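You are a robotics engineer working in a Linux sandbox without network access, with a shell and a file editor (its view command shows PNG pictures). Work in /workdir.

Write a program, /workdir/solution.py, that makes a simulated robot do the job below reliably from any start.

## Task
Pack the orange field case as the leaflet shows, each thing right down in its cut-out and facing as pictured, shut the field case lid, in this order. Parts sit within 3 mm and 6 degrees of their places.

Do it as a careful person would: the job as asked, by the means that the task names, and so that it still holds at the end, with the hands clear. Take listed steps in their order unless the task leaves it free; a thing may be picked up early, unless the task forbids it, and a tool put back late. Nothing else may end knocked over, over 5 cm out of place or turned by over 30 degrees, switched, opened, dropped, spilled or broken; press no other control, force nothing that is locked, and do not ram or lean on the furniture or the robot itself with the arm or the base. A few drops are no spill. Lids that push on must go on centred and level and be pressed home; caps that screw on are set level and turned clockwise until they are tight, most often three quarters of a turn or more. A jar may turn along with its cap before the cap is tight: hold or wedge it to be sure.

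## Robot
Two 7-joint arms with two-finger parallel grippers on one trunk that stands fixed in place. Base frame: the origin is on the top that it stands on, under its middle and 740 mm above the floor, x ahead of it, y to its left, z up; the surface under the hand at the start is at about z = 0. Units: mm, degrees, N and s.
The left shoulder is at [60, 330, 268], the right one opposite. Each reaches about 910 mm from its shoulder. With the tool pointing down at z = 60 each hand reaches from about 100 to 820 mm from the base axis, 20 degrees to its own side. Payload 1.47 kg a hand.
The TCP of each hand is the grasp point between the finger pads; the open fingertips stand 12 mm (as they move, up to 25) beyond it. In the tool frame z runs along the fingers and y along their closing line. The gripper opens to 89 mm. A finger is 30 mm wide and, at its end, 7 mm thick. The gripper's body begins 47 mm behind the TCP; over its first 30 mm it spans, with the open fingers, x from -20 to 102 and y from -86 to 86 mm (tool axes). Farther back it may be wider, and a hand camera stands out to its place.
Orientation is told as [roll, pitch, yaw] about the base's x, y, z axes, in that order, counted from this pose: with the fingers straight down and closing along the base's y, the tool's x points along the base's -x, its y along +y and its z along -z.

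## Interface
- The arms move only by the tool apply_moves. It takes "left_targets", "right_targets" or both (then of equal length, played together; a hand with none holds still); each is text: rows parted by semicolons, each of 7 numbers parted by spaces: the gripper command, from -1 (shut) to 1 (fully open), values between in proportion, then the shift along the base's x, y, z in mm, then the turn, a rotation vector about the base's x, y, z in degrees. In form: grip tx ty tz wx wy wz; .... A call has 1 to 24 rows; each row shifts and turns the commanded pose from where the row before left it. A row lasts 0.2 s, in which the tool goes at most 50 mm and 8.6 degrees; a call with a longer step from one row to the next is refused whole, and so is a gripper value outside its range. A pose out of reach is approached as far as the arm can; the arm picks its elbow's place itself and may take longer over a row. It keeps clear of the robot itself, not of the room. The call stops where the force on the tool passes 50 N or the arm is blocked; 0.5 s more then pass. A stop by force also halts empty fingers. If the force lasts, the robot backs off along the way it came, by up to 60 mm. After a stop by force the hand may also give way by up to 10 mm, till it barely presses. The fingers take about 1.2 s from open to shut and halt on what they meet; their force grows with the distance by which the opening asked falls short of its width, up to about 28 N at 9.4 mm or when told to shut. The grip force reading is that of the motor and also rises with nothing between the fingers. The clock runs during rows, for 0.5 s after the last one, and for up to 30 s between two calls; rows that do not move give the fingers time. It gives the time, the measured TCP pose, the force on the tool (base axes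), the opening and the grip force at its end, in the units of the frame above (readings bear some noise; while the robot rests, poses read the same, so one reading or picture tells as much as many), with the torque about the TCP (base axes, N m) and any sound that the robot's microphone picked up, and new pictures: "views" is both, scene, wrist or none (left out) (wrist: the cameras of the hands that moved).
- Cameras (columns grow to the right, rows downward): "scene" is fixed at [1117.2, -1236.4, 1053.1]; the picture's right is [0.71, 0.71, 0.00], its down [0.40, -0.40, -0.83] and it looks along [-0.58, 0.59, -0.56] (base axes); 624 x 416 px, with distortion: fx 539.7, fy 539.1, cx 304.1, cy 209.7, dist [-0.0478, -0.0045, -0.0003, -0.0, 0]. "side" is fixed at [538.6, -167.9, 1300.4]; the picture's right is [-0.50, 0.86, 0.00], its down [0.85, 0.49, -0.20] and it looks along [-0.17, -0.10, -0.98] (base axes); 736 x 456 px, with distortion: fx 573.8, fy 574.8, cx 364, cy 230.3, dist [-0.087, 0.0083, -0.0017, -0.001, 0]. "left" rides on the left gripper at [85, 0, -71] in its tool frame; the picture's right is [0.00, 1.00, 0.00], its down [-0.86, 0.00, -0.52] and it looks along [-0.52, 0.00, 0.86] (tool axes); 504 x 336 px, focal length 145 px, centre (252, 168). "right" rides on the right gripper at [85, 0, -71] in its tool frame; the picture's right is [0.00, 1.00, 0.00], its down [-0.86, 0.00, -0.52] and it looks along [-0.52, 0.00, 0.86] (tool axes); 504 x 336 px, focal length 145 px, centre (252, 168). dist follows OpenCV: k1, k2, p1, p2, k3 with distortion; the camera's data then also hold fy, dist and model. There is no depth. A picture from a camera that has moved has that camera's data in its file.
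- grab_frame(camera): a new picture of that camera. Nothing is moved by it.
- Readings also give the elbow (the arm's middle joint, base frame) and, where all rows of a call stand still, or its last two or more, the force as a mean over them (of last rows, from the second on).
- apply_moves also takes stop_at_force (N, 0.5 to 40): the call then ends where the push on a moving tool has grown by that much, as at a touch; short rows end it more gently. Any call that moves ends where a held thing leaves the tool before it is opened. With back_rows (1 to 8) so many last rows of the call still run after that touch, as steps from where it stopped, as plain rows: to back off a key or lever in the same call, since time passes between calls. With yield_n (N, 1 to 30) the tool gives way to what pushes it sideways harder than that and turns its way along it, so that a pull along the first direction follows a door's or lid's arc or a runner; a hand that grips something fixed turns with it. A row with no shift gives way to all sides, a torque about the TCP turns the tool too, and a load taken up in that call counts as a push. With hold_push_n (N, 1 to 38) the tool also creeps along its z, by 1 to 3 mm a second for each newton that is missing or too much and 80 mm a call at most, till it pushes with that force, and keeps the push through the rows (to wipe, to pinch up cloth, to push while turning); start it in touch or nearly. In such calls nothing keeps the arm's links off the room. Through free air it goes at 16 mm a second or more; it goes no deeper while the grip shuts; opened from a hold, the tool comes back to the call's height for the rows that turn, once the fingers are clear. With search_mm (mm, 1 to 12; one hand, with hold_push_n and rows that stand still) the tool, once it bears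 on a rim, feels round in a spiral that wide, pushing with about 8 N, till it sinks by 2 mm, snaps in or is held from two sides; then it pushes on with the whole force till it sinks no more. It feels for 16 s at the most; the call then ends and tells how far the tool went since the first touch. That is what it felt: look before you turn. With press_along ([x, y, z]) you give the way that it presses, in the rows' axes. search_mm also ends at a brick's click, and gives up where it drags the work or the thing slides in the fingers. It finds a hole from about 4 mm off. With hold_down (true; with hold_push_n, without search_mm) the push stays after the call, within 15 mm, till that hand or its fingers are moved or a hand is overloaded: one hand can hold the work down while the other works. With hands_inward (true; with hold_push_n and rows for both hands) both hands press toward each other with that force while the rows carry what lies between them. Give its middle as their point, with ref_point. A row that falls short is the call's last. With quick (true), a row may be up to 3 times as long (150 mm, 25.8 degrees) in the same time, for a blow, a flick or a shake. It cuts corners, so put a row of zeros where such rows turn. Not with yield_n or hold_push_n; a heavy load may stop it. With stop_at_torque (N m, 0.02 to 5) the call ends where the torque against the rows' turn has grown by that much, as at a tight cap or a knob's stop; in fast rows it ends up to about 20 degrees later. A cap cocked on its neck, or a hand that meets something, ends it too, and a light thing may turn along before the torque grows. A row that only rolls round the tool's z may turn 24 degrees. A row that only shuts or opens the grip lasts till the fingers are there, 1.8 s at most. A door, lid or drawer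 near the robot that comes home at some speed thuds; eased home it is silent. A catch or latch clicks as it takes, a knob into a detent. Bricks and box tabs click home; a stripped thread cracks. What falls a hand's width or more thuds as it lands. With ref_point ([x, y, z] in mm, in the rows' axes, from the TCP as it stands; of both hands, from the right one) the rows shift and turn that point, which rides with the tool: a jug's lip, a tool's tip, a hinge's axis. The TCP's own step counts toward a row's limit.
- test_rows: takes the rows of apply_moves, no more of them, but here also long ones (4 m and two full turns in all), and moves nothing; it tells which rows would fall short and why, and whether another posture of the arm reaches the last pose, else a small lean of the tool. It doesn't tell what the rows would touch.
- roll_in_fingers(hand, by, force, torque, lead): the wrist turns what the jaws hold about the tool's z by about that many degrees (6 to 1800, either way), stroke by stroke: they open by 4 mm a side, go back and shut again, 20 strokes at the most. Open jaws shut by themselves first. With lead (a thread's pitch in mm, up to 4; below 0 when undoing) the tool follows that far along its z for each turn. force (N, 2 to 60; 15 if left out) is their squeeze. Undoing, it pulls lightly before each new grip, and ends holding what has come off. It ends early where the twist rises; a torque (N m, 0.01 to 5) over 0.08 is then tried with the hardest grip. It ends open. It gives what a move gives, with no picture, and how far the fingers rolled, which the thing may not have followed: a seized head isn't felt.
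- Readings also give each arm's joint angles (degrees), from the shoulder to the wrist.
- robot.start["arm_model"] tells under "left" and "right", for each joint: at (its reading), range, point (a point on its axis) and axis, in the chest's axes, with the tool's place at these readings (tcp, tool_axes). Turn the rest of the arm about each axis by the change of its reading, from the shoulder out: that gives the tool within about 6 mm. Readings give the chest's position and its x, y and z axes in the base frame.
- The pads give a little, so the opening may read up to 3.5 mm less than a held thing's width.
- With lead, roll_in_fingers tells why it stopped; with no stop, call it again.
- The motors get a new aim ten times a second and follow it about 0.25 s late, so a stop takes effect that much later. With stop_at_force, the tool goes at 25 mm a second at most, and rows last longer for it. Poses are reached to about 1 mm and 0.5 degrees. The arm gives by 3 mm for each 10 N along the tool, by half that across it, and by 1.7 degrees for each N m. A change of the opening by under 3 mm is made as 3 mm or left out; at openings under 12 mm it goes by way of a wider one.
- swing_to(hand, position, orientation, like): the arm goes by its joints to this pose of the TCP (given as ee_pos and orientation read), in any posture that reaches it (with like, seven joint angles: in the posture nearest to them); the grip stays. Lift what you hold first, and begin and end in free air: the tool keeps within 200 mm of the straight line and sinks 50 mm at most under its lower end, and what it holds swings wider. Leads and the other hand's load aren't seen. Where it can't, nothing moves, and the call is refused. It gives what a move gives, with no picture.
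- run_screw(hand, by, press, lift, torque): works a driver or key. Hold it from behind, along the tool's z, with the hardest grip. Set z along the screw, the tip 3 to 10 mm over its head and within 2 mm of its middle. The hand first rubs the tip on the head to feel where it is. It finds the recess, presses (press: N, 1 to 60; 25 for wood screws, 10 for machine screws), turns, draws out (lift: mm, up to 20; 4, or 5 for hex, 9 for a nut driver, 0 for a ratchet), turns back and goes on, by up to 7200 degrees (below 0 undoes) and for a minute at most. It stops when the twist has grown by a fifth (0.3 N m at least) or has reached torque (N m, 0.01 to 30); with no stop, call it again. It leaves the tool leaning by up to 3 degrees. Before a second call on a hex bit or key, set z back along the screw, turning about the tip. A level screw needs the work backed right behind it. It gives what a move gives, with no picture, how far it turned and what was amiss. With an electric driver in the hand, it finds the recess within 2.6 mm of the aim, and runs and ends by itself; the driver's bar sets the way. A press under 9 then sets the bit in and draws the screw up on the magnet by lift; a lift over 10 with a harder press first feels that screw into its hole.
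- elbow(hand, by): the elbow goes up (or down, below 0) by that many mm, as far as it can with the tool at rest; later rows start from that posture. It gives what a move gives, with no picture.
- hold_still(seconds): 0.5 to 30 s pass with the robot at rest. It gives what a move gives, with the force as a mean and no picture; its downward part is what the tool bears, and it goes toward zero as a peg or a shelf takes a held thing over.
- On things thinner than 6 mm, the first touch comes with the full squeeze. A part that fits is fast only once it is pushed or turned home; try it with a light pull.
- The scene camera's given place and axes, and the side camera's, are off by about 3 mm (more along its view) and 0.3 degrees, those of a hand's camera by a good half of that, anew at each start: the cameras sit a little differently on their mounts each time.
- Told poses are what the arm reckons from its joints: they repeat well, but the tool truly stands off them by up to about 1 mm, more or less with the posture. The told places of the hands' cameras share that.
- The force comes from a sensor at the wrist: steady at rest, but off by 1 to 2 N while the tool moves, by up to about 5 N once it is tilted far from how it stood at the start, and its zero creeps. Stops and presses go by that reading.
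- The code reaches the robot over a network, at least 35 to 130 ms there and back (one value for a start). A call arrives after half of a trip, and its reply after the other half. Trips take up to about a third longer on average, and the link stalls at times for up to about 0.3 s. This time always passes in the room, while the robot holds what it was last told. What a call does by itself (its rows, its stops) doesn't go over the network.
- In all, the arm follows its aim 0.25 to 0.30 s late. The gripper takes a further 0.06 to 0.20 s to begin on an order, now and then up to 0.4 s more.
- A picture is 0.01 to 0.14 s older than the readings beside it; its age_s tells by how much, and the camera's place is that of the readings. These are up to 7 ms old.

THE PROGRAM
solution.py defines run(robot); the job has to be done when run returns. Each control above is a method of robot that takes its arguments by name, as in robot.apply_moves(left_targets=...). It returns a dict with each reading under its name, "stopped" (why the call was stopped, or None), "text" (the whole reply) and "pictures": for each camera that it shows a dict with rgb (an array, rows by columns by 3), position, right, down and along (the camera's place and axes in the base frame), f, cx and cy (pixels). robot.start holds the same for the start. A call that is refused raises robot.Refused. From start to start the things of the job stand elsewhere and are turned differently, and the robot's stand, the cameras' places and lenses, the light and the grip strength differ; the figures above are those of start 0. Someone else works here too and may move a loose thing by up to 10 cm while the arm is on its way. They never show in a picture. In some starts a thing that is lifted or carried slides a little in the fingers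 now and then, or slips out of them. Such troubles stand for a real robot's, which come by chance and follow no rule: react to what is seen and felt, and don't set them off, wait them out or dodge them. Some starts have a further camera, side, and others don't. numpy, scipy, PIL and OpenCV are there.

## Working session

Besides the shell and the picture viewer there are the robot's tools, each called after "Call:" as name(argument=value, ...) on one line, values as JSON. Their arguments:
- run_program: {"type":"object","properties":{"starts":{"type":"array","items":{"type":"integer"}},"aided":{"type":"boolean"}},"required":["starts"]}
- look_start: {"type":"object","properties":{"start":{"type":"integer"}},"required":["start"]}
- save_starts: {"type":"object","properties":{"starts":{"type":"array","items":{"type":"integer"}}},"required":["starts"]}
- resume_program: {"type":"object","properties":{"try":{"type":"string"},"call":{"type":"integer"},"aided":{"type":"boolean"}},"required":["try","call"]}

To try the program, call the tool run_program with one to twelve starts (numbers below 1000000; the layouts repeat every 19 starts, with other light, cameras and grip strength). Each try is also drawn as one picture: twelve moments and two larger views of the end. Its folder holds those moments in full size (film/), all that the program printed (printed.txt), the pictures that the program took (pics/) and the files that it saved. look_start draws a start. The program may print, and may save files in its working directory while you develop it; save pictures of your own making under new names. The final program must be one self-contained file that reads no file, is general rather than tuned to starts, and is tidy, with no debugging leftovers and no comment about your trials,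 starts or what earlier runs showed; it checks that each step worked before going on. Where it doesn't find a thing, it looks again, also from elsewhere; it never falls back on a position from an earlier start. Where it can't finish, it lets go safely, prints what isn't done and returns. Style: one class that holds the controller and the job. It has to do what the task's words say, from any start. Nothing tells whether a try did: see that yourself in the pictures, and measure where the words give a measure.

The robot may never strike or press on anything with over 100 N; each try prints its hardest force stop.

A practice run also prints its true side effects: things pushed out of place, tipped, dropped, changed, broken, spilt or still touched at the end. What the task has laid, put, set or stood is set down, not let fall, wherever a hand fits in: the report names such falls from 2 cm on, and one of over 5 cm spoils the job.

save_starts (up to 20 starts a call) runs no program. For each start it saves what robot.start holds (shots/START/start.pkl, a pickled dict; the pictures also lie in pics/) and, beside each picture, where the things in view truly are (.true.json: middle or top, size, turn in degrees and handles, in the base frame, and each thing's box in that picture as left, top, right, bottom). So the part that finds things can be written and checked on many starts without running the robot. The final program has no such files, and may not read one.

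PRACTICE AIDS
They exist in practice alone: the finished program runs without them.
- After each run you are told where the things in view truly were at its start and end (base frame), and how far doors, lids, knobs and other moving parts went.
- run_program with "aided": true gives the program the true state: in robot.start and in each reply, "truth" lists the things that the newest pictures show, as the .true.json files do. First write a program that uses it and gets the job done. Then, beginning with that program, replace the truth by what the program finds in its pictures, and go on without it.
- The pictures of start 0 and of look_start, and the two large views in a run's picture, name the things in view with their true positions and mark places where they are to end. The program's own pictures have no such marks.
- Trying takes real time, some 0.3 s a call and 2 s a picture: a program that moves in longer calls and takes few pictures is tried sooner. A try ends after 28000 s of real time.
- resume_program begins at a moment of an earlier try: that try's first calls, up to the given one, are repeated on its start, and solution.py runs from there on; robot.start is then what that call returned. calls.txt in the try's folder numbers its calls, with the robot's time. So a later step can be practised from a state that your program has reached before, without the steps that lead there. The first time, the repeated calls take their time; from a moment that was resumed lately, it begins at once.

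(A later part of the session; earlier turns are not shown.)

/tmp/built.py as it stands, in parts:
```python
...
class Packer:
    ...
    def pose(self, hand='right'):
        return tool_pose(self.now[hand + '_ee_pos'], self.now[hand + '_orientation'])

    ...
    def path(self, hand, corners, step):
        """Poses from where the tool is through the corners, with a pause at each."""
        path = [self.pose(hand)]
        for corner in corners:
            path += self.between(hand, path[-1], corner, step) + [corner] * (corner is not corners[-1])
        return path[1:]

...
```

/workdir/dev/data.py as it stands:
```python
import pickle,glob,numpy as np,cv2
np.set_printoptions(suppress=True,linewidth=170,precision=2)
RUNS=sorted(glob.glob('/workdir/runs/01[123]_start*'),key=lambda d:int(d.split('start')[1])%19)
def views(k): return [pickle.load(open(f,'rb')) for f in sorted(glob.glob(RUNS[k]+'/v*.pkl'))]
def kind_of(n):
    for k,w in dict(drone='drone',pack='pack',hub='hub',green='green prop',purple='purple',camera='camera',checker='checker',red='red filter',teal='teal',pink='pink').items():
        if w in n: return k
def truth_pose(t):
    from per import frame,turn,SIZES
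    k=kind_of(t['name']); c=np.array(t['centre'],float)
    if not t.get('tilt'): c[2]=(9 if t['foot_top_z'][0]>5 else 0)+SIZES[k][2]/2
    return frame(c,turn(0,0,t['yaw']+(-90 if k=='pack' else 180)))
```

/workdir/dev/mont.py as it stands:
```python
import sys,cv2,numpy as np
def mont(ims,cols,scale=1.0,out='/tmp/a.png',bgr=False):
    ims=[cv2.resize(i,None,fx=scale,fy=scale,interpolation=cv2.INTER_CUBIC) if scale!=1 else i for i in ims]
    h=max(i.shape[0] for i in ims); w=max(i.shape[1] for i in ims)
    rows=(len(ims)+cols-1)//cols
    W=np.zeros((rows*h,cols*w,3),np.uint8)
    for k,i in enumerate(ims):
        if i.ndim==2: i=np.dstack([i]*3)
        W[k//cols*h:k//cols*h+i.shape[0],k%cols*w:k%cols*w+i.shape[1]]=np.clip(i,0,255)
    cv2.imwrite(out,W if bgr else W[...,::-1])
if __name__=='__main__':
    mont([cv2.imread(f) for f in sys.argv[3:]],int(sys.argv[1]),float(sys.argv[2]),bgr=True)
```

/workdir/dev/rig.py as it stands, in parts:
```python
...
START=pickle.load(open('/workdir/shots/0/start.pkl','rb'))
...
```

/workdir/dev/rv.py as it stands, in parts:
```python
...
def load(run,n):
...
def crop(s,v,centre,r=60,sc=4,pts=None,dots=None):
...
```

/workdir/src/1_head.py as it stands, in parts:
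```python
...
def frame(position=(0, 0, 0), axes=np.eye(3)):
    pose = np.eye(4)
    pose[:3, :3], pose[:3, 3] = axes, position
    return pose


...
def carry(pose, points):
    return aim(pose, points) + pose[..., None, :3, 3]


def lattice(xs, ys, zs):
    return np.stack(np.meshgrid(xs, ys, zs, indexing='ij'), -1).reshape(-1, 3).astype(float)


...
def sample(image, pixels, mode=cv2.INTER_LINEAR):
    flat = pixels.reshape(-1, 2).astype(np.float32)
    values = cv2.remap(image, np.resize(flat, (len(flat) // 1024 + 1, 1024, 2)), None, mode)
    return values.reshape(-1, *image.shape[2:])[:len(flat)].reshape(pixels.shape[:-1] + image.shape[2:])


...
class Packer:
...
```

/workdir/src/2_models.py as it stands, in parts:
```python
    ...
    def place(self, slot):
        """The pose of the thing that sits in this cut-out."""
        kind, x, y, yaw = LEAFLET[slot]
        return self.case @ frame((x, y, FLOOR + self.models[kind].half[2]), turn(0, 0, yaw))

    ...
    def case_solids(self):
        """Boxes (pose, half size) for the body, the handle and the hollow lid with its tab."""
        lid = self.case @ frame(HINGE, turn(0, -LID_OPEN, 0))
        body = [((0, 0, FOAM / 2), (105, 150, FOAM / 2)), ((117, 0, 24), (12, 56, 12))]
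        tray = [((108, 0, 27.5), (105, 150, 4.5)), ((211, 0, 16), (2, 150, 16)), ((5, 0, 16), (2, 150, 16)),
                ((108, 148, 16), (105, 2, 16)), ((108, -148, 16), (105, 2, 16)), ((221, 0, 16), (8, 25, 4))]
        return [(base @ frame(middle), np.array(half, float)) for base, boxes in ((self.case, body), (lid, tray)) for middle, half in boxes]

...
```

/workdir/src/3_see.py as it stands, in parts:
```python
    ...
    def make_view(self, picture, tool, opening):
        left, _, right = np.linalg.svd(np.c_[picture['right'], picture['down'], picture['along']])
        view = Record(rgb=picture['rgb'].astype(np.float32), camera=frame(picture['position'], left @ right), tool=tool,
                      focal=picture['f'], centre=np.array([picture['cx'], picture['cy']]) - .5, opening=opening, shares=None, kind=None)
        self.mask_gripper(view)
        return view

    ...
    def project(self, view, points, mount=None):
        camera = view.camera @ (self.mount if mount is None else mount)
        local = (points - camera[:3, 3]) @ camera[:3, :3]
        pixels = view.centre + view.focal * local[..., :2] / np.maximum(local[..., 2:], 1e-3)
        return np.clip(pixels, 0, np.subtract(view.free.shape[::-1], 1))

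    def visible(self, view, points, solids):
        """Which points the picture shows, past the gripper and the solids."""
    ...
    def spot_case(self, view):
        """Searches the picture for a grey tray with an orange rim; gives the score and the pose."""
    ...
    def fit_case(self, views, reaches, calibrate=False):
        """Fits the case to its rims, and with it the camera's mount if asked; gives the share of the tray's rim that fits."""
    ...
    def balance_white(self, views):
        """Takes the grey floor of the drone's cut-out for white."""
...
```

View /tmp/a.png

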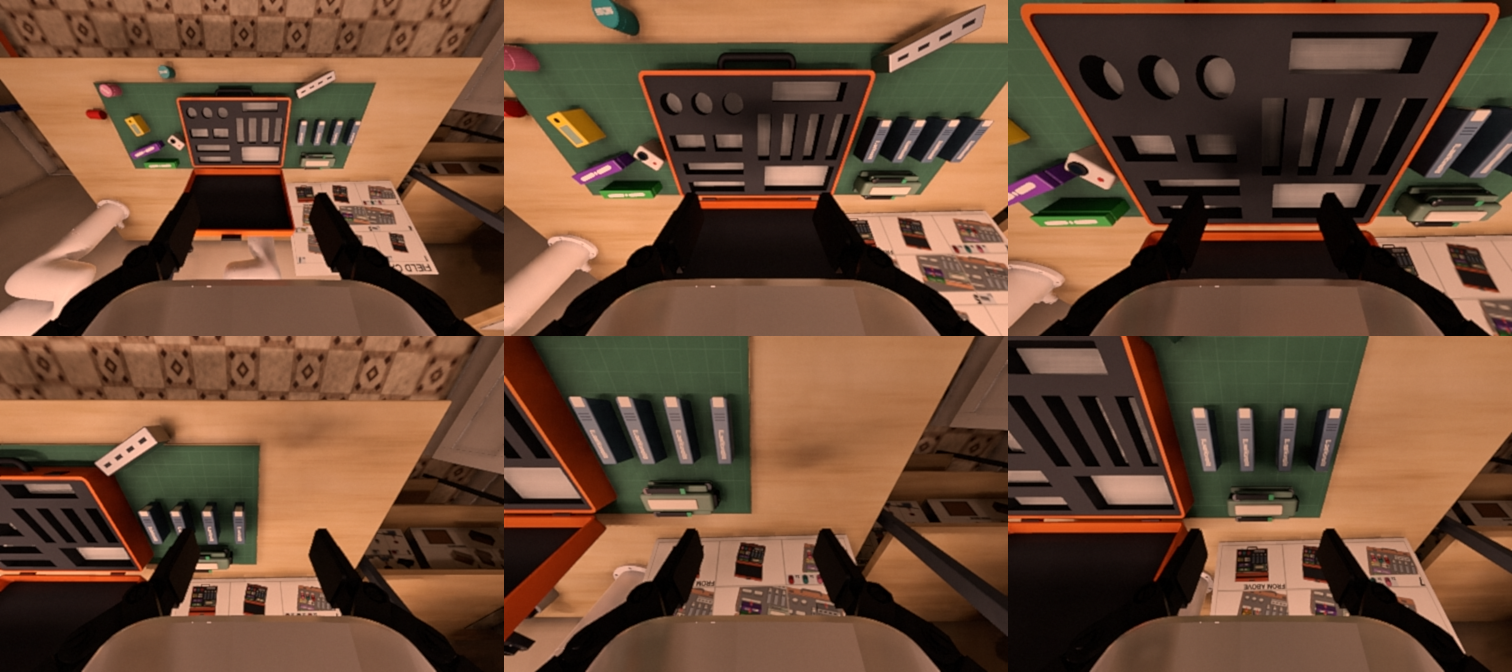

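```bash
cd /workdir; cat runs/024_start648210/pics/006_right.json; echo; ls shots | tr '\n' ' '; ls shots/0 shots/0/pics; cat > dev/rp.py <<'E'
from rig import *
import json
from PIL import Image
def pic(f):
    c=json.load(open(f[:-3]+'json')); c['rgb']=np.array(Image.open(f).convert('RGB'))
    left,_,right=np.linalg.svd(np.c_[c['right'],c['down'],c['along']]); cam=frame(c['position'],left@right)
    R=np.c_[(0,1,0),(-.857,0,-.515),(-.515,0,.857)]; u,_,w=np.linalg.svd(R)
    c['tool']=cam@np.linalg.inv(frame((85,0,-71),u@w)); return c
def files(run): return sorted(glob.glob('/workdir/runs/%s/pics/*_right.png'%run))[1:]
def begin(run,n=14):
    s=Packer(types.SimpleNamespace(start=START)); V=[]
    for f in files(run)[:n]:
        p=pic(f); V.append(s.make_view(p,p['tool'],88.7))
    sc,s.case=s.spot_case(V[0]); s.fit_case(V[:1],(4,2)); s.board=s.case
    sh=s.fit_case(V[:5],(10,5,3,2,1.5),calibrate=True); s.board=s.case; s.score=(sc,sh)
    s.balance_white(V[1:5]); return s,V
def floor_rgb(s,views):
    floor=carry(s.place(0),lattice(np.linspace(-40,40,9),np.linspace(-20,8,5),[-19]))
    rgb=np.concatenate([sample(v.rgb,s.project(v,floor))[s.visible(v,floor,[])] for v in views])
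    rgb=rgb[rgb[:,1]>=np.median(rgb[:,1])]+1
    return np.median(rgb/rgb[:,1:2],0),np.median(rgb[:,1])
E
cat > /tmp/x.py <<'E'
from rp import *
import os
for d in sorted(glob.glob('/workdir/runs/02[34]_*'))+sorted(glob.glob('/workdir/runs/01[78]_*')):
    run=os.path.basename(d); s,V=begin(run,5); w,g=floor_rgb(s,V[1:5]); print(run[9:],np.round(s.score,2),w[[0,2]].round(2),int(g),end=' | ')
E
export OMP_NUM_THREADS=1 OPENBLAS_NUM_THREADS=1; cd dev; PYTHONPATH=$PYTHONPATH:/workdir/dev python /tmp/x.py
```

```text
{"position": [515.0, -250.3, 270.1], "right": [-0.0023, -1.0, 0.0004], "down": [-0.8565, 0.0021, 0.5163], "along": [-0.5163, 0.0008, -0.8565], "f": 144.8, "cx": 252.0, "cy": 168.0, "age_s": 0.021}
0 1 10 11 12 13 14 15 16 17 18 2 3 4 5 6 7 8 9 shots/0:
pics
start.pkl

shots/0/pics:
000_left.json
000_left.png
000_left.true.json
000_right.json
000_right.png
000_right.true.json
000_scene.json
000_scene.png
000_scene.true.json
000_side.json
000_side.png
000_side.true.json
1007 [1.21 1.  ] [0.98 0.98] 194 | 1008 [1.18 1.  ] [1.   0.98] 184 | 1009 [1.19 1.  ] [1.   0.94] 222 | 1010 [1.19 1.  ] [0.98 0.97] 179 | 1011 [1.36 1.  ] [1.03 0.93] 176 | 1012 [1.18 1.  ] [1.02 0.95] 235 | 1013 [1.23 1.  ] [1.06 0.94] 205 | 1014 [1.27 1.  ] [0.99 0.97] 189 | 1015 [1.27 1.  ] [0.98 1.  ] 167 | 1016 [1.2 1. ] [0.98 0.99] 194 | 1017 [1.22 1.  ] [1.   0.95] 212 | 1018 [1.14 1.  ] [0.92 1.02] 213 | 1019 [1.2 1. ] [0.97 0.99] 214 | 1020 [1.26 1.  ] [1.02 0.94] 196 | 1021 [1.68 1.  ] [1.   0.95] 165 | 1022 [1.26 1.  ] [0.96 1.05] 179 | 1023 [1.14 1.  ] [0.97 1.  ] 200 | 1024 [1.24 1.  ] [1.   0.98] 191 | 1025 [1.13 1.  ] [0.93 1.01] 201 | 310456 [1.19 1.  ] [0.99 0.97] 210 | 52003 [1.44 1.  ] [1.04 0.96] 182 | 648210 [1.31 1.  ] [1.3  0.86] 169 | 77715 [1.29 1.  ] [1.   0.98] 192 | 905127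 [1.23 1.  ] [1.03 0.98] 219 | 19 [1.31 0.99] [1.   0.99] 188 | 23 [1.21 1.  ] [1. 1.] 180 | 25 [1.22 1.  ] [0.99 0.99] 202 | 26 [1.3 1. ] [1.02 0.98] 170 | 27 [1.2 1. ] [1.   0.98] 178 | 28 [1.16 1.  ] [0.97 1.02] 241 | 29 [1.22 1.  ] [0.98 1.02] 198 | 30 [1.12 1.  ] [0.99 1.  ] 198 | 31 [1.21 1.  ] [0.97 0.99] 199 | 33 [1.22 1.  ] [0.98 1.02] 178 | 34 [1.19 1.  ] [0.94 1.02] 185 | 35 [1.16 1.  ] [0.98 1.  ] 199 | 37 [1.2 1. ] [0.97 1.02] 198 | 39 [1.16 1.  ] [0.97 1.02] 190 | 40 [1.21 1.  ] [1.   0.98] 188 | 41 [1.22 1.  ] [0.99 0.96] 201 | 42 [1.22 1.  ] [0.99 0.99] 209 | 43 [1.27 1.  ] [1.01 0.98] 214 | 44 [1.28 1.  ] [1.   0.97] 186 | 45 [1.3 1. ] [0.99 0.96] 193 | 46 [1.17 1.  ] [0.96 1.  ] 195 | 47 [1.16 1.  ] [0.99 0.96] 191 | 51 [1.27 1.  ] [1.   0.98] 195 | 55 [1.31 1.  ] [1.03 0.96] 185 | 
```

Call:
save_starts(starts=[200001,213457,226913,240369,253825,267281,280737,294193,307649,321105,334561,348017,361473,374929,388385,401841,415297,428753,442209,648210])

```text
shots/200001: start.pkl, pics/000_scene.true.json, pics/000_right.true.json, pics/000_left.true.json, pics/000_side.true.json
shots/213457: start.pkl, pics/000_scene.true.json, pics/000_right.true.json, pics/000_left.true.json, pics/000_side.true.json
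shots/226913: start.pkl, pics/000_scene.true.json, pics/000_right.true.json, pics/000_left.true.json, pics/000_side.true.json
shots/240369: start.pkl, pics/000_scene.true.json, pics/000_right.true.json, pics/000_left.true.json, pics/000_side.true.json
shots/253825: start.pkl, pics/000_scene.true.json, pics/000_right.true.json, pics/000_left.true.json, pics/000_side.true.json
shots/267281: start.pkl, pics/000_scene.true.json, pics/000_right.true.json, pics/000_left.true.json, pics/000_side.true.json
shots/280737: start.pkl, pics/000_scene.true.json, pics/000_right.true.json, pics/000_left.true.json, pics/000_side.true.json
shots/294193: start.pkl, pics/000_scene.true.json, pics/000_right.true.json, pics/000_left.true.json, pics/000_side.true.json
shots/307649: start.pkl, pics/000_scene.true.json, pics/000_right.true.json, pics/000_left.true.json, pics/000_side.true.json
shots/321105: start.pkl, pics/000_scene.true.json, pics/000_right.true.json, pics/000_left.true.json, pics/000_side.true.json
shots/334561: start.pkl, pics/000_scene.true.json, pics/000_right.true.json, pics/000_left.true.json, pics/000_side.true.json
shots/348017: start.pkl, pics/000_scene.true.json, pics/000_right.true.json, pics/000_left.true.json, pics/000_side.true.json
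shots/361473: start.pkl, pics/000_scene.true.json, pics/000_right.true.json, pics/000_left.true.json, pics/000_side.true.json
shots/374929: start.pkl, pics/000_scene.true.json, pics/000_right.true.json, pics/000_left.true.json, pics/000_side.true.json
shots/388385: start.pkl, pics/000_scene.true.json, pics/000_right.true.json, pics/000_left.true.json, pics/000_side.true.json
shots/401841: start.pkl, pics/000_scene.true.json, pics/000_right.true.json, pics/000_left.true.json, pics/000_side.true.json
shots/415297: start.pkl, pics/000_scene.true.json, pics/000_right.true.json, pics/000_left.true.json, pics/000_side.true.json
shots/428753: start.pkl, pics/000_scene.true.json, pics/000_right.true.json, pics/000_left.true.json, pics/000_side.true.json
shots/442209: start.pkl, pics/000_scene.true.json, pics/000_right.true.json, pics/000_left.true.json, pics/000_side.true.json
shots/648210: start.pkl, pics/000_scene.true.json, pics/000_right.true.json, pics/000_left.true.json, pics/000_side.true.json
```

Call:
save_starts(starts=[500003,500110,500217,500324,500431,500538,500645,500752,500859,500966,501073,501180,501287,501394,501501,501608,501715,501822,501929,502036])

```text
shots/500003: start.pkl, pics/000_scene.true.json, pics/000_right.true.json, pics/000_left.true.json, pics/000_side.true.json
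shots/500110: start.pkl, pics/000_scene.true.json, pics/000_right.true.json, pics/000_left.true.json, pics/000_side.true.json
shots/500217: start.pkl, pics/000_scene.true.json, pics/000_right.true.json, pics/000_left.true.json, pics/000_side.true.json
shots/500324: start.pkl, pics/000_scene.true.json, pics/000_right.true.json, pics/000_left.true.json, pics/000_side.true.json
shots/500431: start.pkl, pics/000_scene.true.json, pics/000_right.true.json, pics/000_left.true.json, pics/000_side.true.json
shots/500538: start.pkl, pics/000_scene.true.json, pics/000_right.true.json, pics/000_left.true.json, pics/000_side.true.json
shots/500645: start.pkl, pics/000_scene.true.json, pics/000_right.true.json, pics/000_left.true.json, pics/000_side.true.json
shots/500752: start.pkl, pics/000_scene.true.json, pics/000_right.true.json, pics/000_left.true.json, pics/000_side.true.json
shots/500859: start.pkl, pics/000_scene.true.json, pics/000_right.true.json, pics/000_left.true.json, pics/000_side.true.json
shots/500966: start.pkl, pics/000_scene.true.json, pics/000_right.true.json, pics/000_left.true.json, pics/000_side.true.json
shots/501073: start.pkl, pics/000_scene.true.json, pics/000_right.true.json, pics/000_left.true.json, pics/000_side.true.json
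shots/501180: start.pkl, pics/000_scene.true.json, pics/000_right.true.json, pics/000_left.true.json, pics/000_side.true.json
shots/501287: start.pkl, pics/000_scene.true.json, pics/000_right.true.json, pics/000_left.true.json, pics/000_side.true.json
shots/501394: start.pkl, pics/000_scene.true.json, pics/000_right.true.json, pics/000_left.true.json, pics/000_side.true.json
shots/501501: start.pkl, pics/000_scene.true.json, pics/000_right.true.json, pics/000_left.true.json, pics/000_side.true.json
shots/501608: start.pkl, pics/000_scene.true.json, pics/000_right.true.json, pics/000_left.true.json, pics/000_side.true.json
shots/501715: start.pkl, pics/000_scene.true.json, pics/000_right.true.json, pics/000_left.true.json, pics/000_side.true.json
shots/501822: start.pkl, pics/000_scene.true.json, pics/000_right.true.json, pics/000_left.true.json, pics/000_side.true.json
shots/501929: start.pkl, pics/000_scene.true.json, pics/000_right.true.json, pics/000_left.true.json, pics/000_side.true.json
shots/502036: start.pkl, pics/000_scene.true.json, pics/000_right.true.json, pics/000_left.true.json, pics/000_side.true.json
```

Call:
save_starts(starts=[2000,2001,2002,2003,2004,2005,2006,2007,2008,2009,2010,2011,2012,2013,2014,2015,2016,2017,2018,2019])

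```text
shots/2000: start.pkl, pics/000_scene.true.json, pics/000_right.true.json, pics/000_left.true.json, pics/000_side.true.json
shots/2001: start.pkl, pics/000_scene.true.json, pics/000_right.true.json, pics/000_left.true.json, pics/000_side.true.json
shots/2002: start.pkl, pics/000_scene.true.json, pics/000_right.true.json, pics/000_left.true.json, pics/000_side.true.json
shots/2003: start.pkl, pics/000_scene.true.json, pics/000_right.true.json, pics/000_left.true.json, pics/000_side.true.json
shots/2004: start.pkl, pics/000_scene.true.json, pics/000_right.true.json, pics/000_left.true.json, pics/000_side.true.json
shots/2005: start.pkl, pics/000_scene.true.json, pics/000_right.true.json, pics/000_left.true.json, pics/000_side.true.json
shots/2006: start.pkl, pics/000_scene.true.json, pics/000_right.true.json, pics/000_left.true.json, pics/000_side.true.json
shots/2007: start.pkl, pics/000_scene.true.json, pics/000_right.true.json, pics/000_left.true.json, pics/000_side.true.json
shots/2008: start.pkl, pics/000_scene.true.json, pics/000_right.true.json, pics/000_left.true.json, pics/000_side.true.json
shots/2009: start.pkl, pics/000_scene.true.json, pics/000_right.true.json, pics/000_left.true.json, pics/000_side.true.json
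shots/2010: start.pkl, pics/000_scene.true.json, pics/000_right.true.json, pics/000_left.true.json, pics/000_side.true.json
shots/2011: start.pkl, pics/000_scene.true.json, pics/000_right.true.json, pics/000_left.true.json, pics/000_side.true.json
shots/2012: start.pkl, pics/000_scene.true.json, pics/000_right.true.json, pics/000_left.true.json, pics/000_side.true.json
shots/2013: start.pkl, pics/000_scene.true.json, pics/000_right.true.json, pics/000_left.true.json, pics/000_side.true.json
shots/2014: start.pkl, pics/000_scene.true.json, pics/000_right.true.json, pics/000_left.true.json, pics/000_side.true.json
shots/2015: start.pkl, pics/000_scene.true.json, pics/000_right.true.json, pics/000_left.true.json, pics/000_side.true.json
shots/2016: start.pkl, pics/000_scene.true.json, pics/000_right.true.json, pics/000_left.true.json, pics/000_side.true.json
shots/2017: start.pkl, pics/000_scene.true.json, pics/000_right.true.json, pics/000_left.true.json, pics/000_side.true.json
shots/2018: start.pkl, pics/000_scene.true.json, pics/000_right.true.json, pics/000_left.true.json, pics/000_side.true.json
shots/2019: start.pkl, pics/000_scene.true.json, pics/000_right.true.json, pics/000_left.true.json, pics/000_side.true.json
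```

Call:
save_starts(starts=[2020,2021,2022,2023,2024,2025,2026,2027,2028,2029,2030,2031,2032,2033,2034,2035,2036,2037,2038,2039])

```text
shots/2020: start.pkl, pics/000_scene.true.json, pics/000_right.true.json, pics/000_left.true.json, pics/000_side.true.json
shots/2021: start.pkl, pics/000_scene.true.json, pics/000_right.true.json, pics/000_left.true.json, pics/000_side.true.json
shots/2022: start.pkl, pics/000_scene.true.json, pics/000_right.true.json, pics/000_left.true.json, pics/000_side.true.json
shots/2023: start.pkl, pics/000_scene.true.json, pics/000_right.true.json, pics/000_left.true.json, pics/000_side.true.json
shots/2024: start.pkl, pics/000_scene.true.json, pics/000_right.true.json, pics/000_left.true.json, pics/000_side.true.json
shots/2025: start.pkl, pics/000_scene.true.json, pics/000_right.true.json, pics/000_left.true.json, pics/000_side.true.json
shots/2026: start.pkl, pics/000_scene.true.json, pics/000_right.true.json, pics/000_left.true.json, pics/000_side.true.json
shots/2027: start.pkl, pics/000_scene.true.json, pics/000_right.true.json, pics/000_left.true.json, pics/000_side.true.json
shots/2028: start.pkl, pics/000_scene.true.json, pics/000_right.true.json, pics/000_left.true.json, pics/000_side.true.json
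shots/2029: start.pkl, pics/000_scene.true.json, pics/000_right.true.json, pics/000_left.true.json, pics/000_side.true.json
shots/2030: start.pkl, pics/000_scene.true.json, pics/000_right.true.json, pics/000_left.true.json, pics/000_side.true.json
shots/2031: start.pkl, pics/000_scene.true.json, pics/000_right.true.json, pics/000_left.true.json, pics/000_side.true.json
shots/2032: start.pkl, pics/000_scene.true.json, pics/000_right.true.json, pics/000_left.true.json, pics/000_side.true.json
shots/2033: start.pkl, pics/000_scene.true.json, pics/000_right.true.json, pics/000_left.true.json, pics/000_side.true.json
shots/2034: start.pkl, pics/000_scene.true.json, pics/000_right.true.json, pics/000_left.true.json, pics/000_side.true.json
shots/2035: start.pkl, pics/000_scene.true.json, pics/000_right.true.json, pics/000_left.true.json, pics/000_side.true.json
shots/2036: start.pkl, pics/000_scene.true.json, pics/000_right.true.json, pics/000_left.true.json, pics/000_side.true.json
shots/2037: start.pkl, pics/000_scene.true.json, pics/000_right.true.json, pics/000_left.true.json, pics/000_side.true.json
shots/2038: start.pkl, pics/000_scene.true.json, pics/000_right.true.json, pics/000_left.true.json, pics/000_side.true.json
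shots/2039: start.pkl, pics/000_scene.true.json, pics/000_right.true.json, pics/000_left.true.json, pics/000_side.true.json
```

Call:
save_starts(starts=[2040,2041,2042,2043,2044,2045,2046,2047,2048,2049,2050,2051,2052,2053,2054,2055,2056,2057,2058,2059])

```text
shots/2040: start.pkl, pics/000_scene.true.json, pics/000_right.true.json, pics/000_left.true.json, pics/000_side.true.json
shots/2041: start.pkl, pics/000_scene.true.json, pics/000_right.true.json, pics/000_left.true.json, pics/000_side.true.json
shots/2042: start.pkl, pics/000_scene.true.json, pics/000_right.true.json, pics/000_left.true.json, pics/000_side.true.json
shots/2043: start.pkl, pics/000_scene.true.json, pics/000_right.true.json, pics/000_left.true.json, pics/000_side.true.json
shots/2044: start.pkl, pics/000_scene.true.json, pics/000_right.true.json, pics/000_left.true.json, pics/000_side.true.json
shots/2045: start.pkl, pics/000_scene.true.json, pics/000_right.true.json, pics/000_left.true.json, pics/000_side.true.json
shots/2046: start.pkl, pics/000_scene.true.json, pics/000_right.true.json, pics/000_left.true.json, pics/000_side.true.json
shots/2047: start.pkl, pics/000_scene.true.json, pics/000_right.true.json, pics/000_left.true.json, pics/000_side.true.json
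shots/2048: start.pkl, pics/000_scene.true.json, pics/000_right.true.json, pics/000_left.true.json, pics/000_side.true.json
shots/2049: start.pkl, pics/000_scene.true.json, pics/000_right.true.json, pics/000_left.true.json, pics/000_side.true.json
shots/2050: start.pkl, pics/000_scene.true.json, pics/000_right.true.json, pics/000_left.true.json, pics/000_side.true.json
shots/2051: start.pkl, pics/000_scene.true.json, pics/000_right.true.json, pics/000_left.true.json, pics/000_side.true.json
shots/2052: start.pkl, pics/000_scene.true.json, pics/000_right.true.json, pics/000_left.true.json, pics/000_side.true.json
shots/2053: start.pkl, pics/000_scene.true.json, pics/000_right.true.json, pics/000_left.true.json, pics/000_side.true.json
shots/2054: start.pkl, pics/000_scene.true.json, pics/000_right.true.json, pics/000_left.true.json, pics/000_side.true.json
shots/2055: start.pkl, pics/000_scene.true.json, pics/000_right.true.json, pics/000_left.true.json, pics/000_side.true.json
shots/2056: start.pkl, pics/000_scene.true.json, pics/000_right.true.json, pics/000_left.true.json, pics/000_side.true.json
shots/2057: start.pkl, pics/000_scene.true.json, pics/000_right.true.json, pics/000_left.true.json, pics/000_side.true.json
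shots/2058: start.pkl, pics/000_scene.true.json, pics/000_right.true.json, pics/000_left.true.json, pics/000_side.true.json
shots/2059: start.pkl, pics/000_scene.true.json, pics/000_right.true.json, pics/000_left.true.json, pics/000_side.true.json
```

```bash
cd /workdir; cat > dev/lt.py <<'E'
from rp import *
import os
from multiprocessing import Pool
cv2.setNumThreads(1)
def job(k):
    st=pickle.load(open('/workdir/shots/%d/start.pkl'%k,'rb')); s=Packer(types.SimpleNamespace(start=st))
    v=s.make_view(st['pictures']['right'],s.pose(),88.7)
    cx={0:320,5:320,12:320,14:320,4:370,17:370}.get(k%19,420); s.case=frame((cx,-250,0))
    # table wood just off the board, and the mat
    def col(P):
        P=np.array(P,float); ok=s.visible(v,P,s.case_solids()); 
        return np.median(sample(v.rgb,s.project(v,P))[ok],0) if ok.sum()>3 else np.full(3,np.nan)
    wood=col(lattice(np.linspace(cx-100,cx+120,12),np.linspace(-760,-690,6),[0]))
    g=v.rgb.mean(-1); noise=np.median(abs(g-cv2.GaussianBlur(g,(0,0),1.2))[285:330,180:320])
    sharp=np.percentile(abs(cv2.Laplacian(cv2.GaussianBlur(g,(0,0),.6),cv2.CV_32F)),99)
    return k,wood[0]/wood[1],wood[2]/wood[1],wood[1],g.mean(),noise,sharp
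if __name__=='__main__':
    old=pickle.load(open('/tmp/lt.pkl','rb')) if os.path.exists('/tmp/lt.pkl') else []
    ks=sorted(set(int(x) for x in os.listdir('/workdir/shots'))-{r[0] for r in old})
    with Pool(2) as p: R=old+p.map(job,ks)
    pickle.dump(R,open('/tmp/lt.pkl','wb')); R=np.array(R); print(len(R))
    for i,n in enumerate(('R/G','B/G','G','mean','noise','sharp'),1):
        o=R[np.argsort(R[:,i])]; o=o[~np.isnan(o[:,i])]
        print(n,'med %.2f'%np.median(o[:,i]),'low',' '.join('%d:%.2f'%(r[0],r[i]) for r in o[:5]),'high',' '.join('%d:%.2f'%(r[0],r[i]) for r in o[-6:]))
E
export OMP_NUM_THREADS=1 OPENBLAS_NUM_THREADS=1; cd dev; python lt.py
```

```text
119
R/G med 1.11 low 10:0.68 2023:1.01 442209:1.01 501073:1.02 2036:1.04 high 2052:1.19 2056:1.19 500110:1.20 321105:1.21 2001:1.22 648210:1.46
B/G med 0.77 low 648210:0.68 1:0.69 2045:0.69 500110:0.69 2020:0.71 high 501394:0.84 8:0.84 2036:0.85 442209:0.86 501073:0.87 10:1.02
G med 175.02 low 2058:125.05 2035:131.75 2008:136.44 1:139.03 648210:140.62 high 502036:204.18 2010:209.17 6:209.43 16:213.72 348017:227.97 2023:253.03
mean med 111.11 low 2058:76.98 2008:79.31 388385:86.82 648210:87.28 11:87.66 high 2022:136.27 2041:139.34 2010:144.41 16:145.31 348017:145.71 2023:158.19
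noise med 0.62 low 2002:0.32 2055:0.33 1:0.33 2052:0.33 2015:0.34 high 501394:1.20 500431:1.20 501608:1.22 17:1.22 0:1.26 2042:1.41
sharp med 57.83 low 9:24.34 501715:25.51 2059:26.67 2044:27.30 2019:27.73 high 2031:94.86 2010:98.49 2050:101.79 361473:102.22 2003:102.59 15:103.20
```

```bash
cd /workdir; python - <<'E'
from PIL import Image,ImageDraw
ks=[10,648210,2001,500110,2058,2008,2035,2023,348017,501715,2042,501073]
W=Image.new('RGB',(380*4,250*3))
for i,k in enumerate(ks):
    im=Image.open('shots/%d/pics/000_right.png'%k).crop((100,20,480,270)); ImageDraw.Draw(im).text((3,3),str(k),fill=(0,255,255)); W.paste(im,(i%4*380,i//4*250))
W.save('/tmp/a.png')
E
```

```text
(no output)
```

View /tmp/a.png

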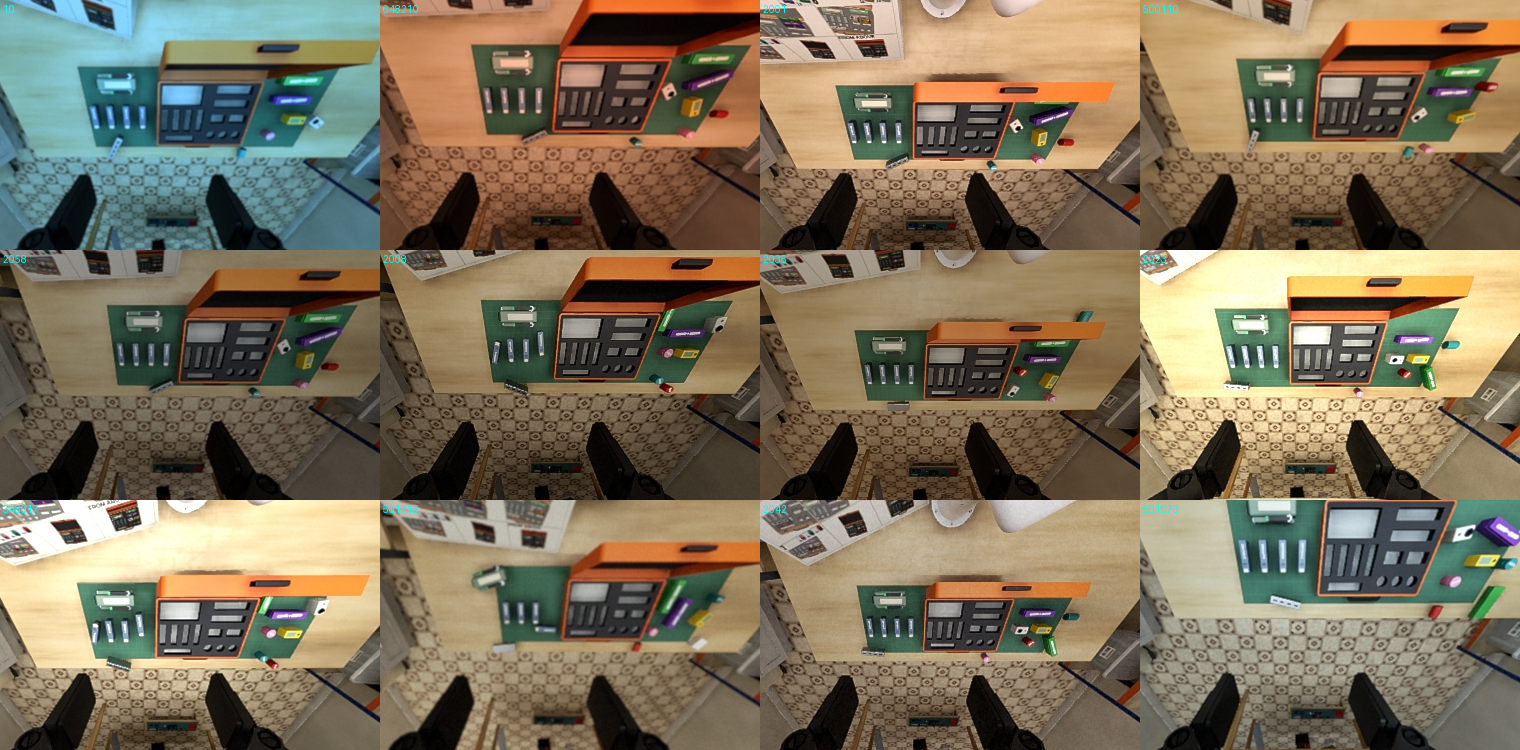

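```bash
cd /workdir; cat > /tmp/x.py <<'E'
from rp import *
import os
R={}
for k in os.listdir('/workdir/shots'):
    for c in ('left','right','scene','side'):
        f='/workdir/shots/%s/pics/000_%s.png'%(k,c)
        if os.path.exists(f):
            a=np.array(Image.open(f).convert('RGB')).astype(float); m=a.reshape(-1,3).mean(0); R.setdefault(c,[]).append((int(k),m[0]/m[1],m[2]/m[1],m[1],*a.reshape(-1,3).max(0)))
for c,r in R.items():
    r=np.array(r); med=np.median(r[:,1:4],0); r[:,1:4]/=med; d=np.hypot(np.log(r[:,1]),np.log(r[:,2]))
    print(c,len(r),med.round(2),'bright',np.sort(r[:,3])[[0,1,2,-3,-2,-1]].round(2)); print('  ',[x.round(2).tolist() for x in r[np.argsort(-d)[:5]]])
o=[]
for d in sorted(glob.glob('/workdir/runs/02[34]_*')):
    run=os.path.basename(d); s,V=begin(run,5); w,g=floor_rgb(s,V[1:5])
    body=np.median(V[0].rgb[300:330,200:304].reshape(-1,3),0); m=V[0].rgb[:260].reshape(-1,3).mean(0)
    o.append(np.r_[(body/body[1]/w)[[0,2]],body[1]/g,(m/m[1]/w)[[0,2]],m[1]/g,[floor_rgb(s,[v])[1]/g for v in V[:3]]])
o=np.array(o); print(o.mean(0).round(2),o.std(0).round(3),o.min(0).round(2),o.max(0).round(2),sep='\n')
E
export OMP_NUM_THREADS=1 OPENBLAS_NUM_THREADS=1; cd dev; PYTHONPATH=$PYTHONPATH:/workdir/dev python /tmp/x.py
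```

```text
left 119 [  1.14   0.8  110.96] bright [0.84 0.85 0.85 1.2  1.24 1.34]
   [[2052.0, 0.88, 1.14, 1.11, 255.0, 255.0, 255.0], [501180.0, 0.89, 1.12, 1.04, 250.0, 254.0, 255.0], [12.0, 0.9, 1.08, 0.91, 209.0, 226.0, 240.0], [501073.0, 0.94, 1.1, 1.03, 255.0, 255.0, 255.0], [500110.0, 1.06, 0.9, 0.89, 255.0, 255.0, 255.0]]
right 119 [  1.11   0.82 112.93] bright [0.7  0.72 0.72 1.32 1.33 1.46]
   [[10.0, 0.61, 1.3, 1.15, 162.0, 253.0, 255.0], [648210.0, 1.35, 0.86, 0.72, 255.0, 198.0, 174.0], [500110.0, 1.1, 0.88, 0.92, 254.0, 241.0, 229.0], [501073.0, 0.89, 1.11, 1.08, 255.0, 255.0, 255.0], [442209.0, 0.9, 1.1, 1.18, 255.0, 255.0, 255.0]]
scene 119 [  1.09   0.84 118.86] bright [0.71 0.78 0.84 1.21 1.3  1.34]
   [[2026.0, 1.14, 0.89, 0.91, 255.0, 248.0, 255.0], [388385.0, 1.16, 0.9, 0.96, 255.0, 255.0, 254.0], [500003.0, 0.87, 1.1, 1.05, 252.0, 255.0, 255.0], [501180.0, 0.91, 1.11, 1.03, 255.0, 255.0, 255.0], [2035.0, 1.09, 0.91, 0.97, 255.0, 255.0, 255.0]]
side 119 [  1.1    0.83 125.94] bright [0.7  0.77 0.8  1.2  1.21 1.27]
   [[500966.0, 1.16, 0.94, 0.7, 251.0, 213.0, 204.0], [0.0, 1.1, 0.94, 0.87, 255.0, 246.0, 237.0], [2020.0, 1.05, 0.91, 1.01, 255.0, 255.0, 255.0], [442209.0, 0.91, 1.05, 1.11, 255.0, 255.0, 255.0], [648210.0, 0.95, 1.1, 1.07, 255.0, 255.0, 255.0]]
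[1.08 0.91 0.62 1.11 0.81 0.6  1.05 1.01 1.  ]
[0.02 0.03 0.12 0.02 0.01 0.05 0.06 0.03 0.04]
[1.04 0.84 0.39 1.08 0.79 0.51 0.94 0.93 0.9 ]
[1.12 0.96 0.84 1.16 0.85 0.7  1.17 1.06 1.08]
```

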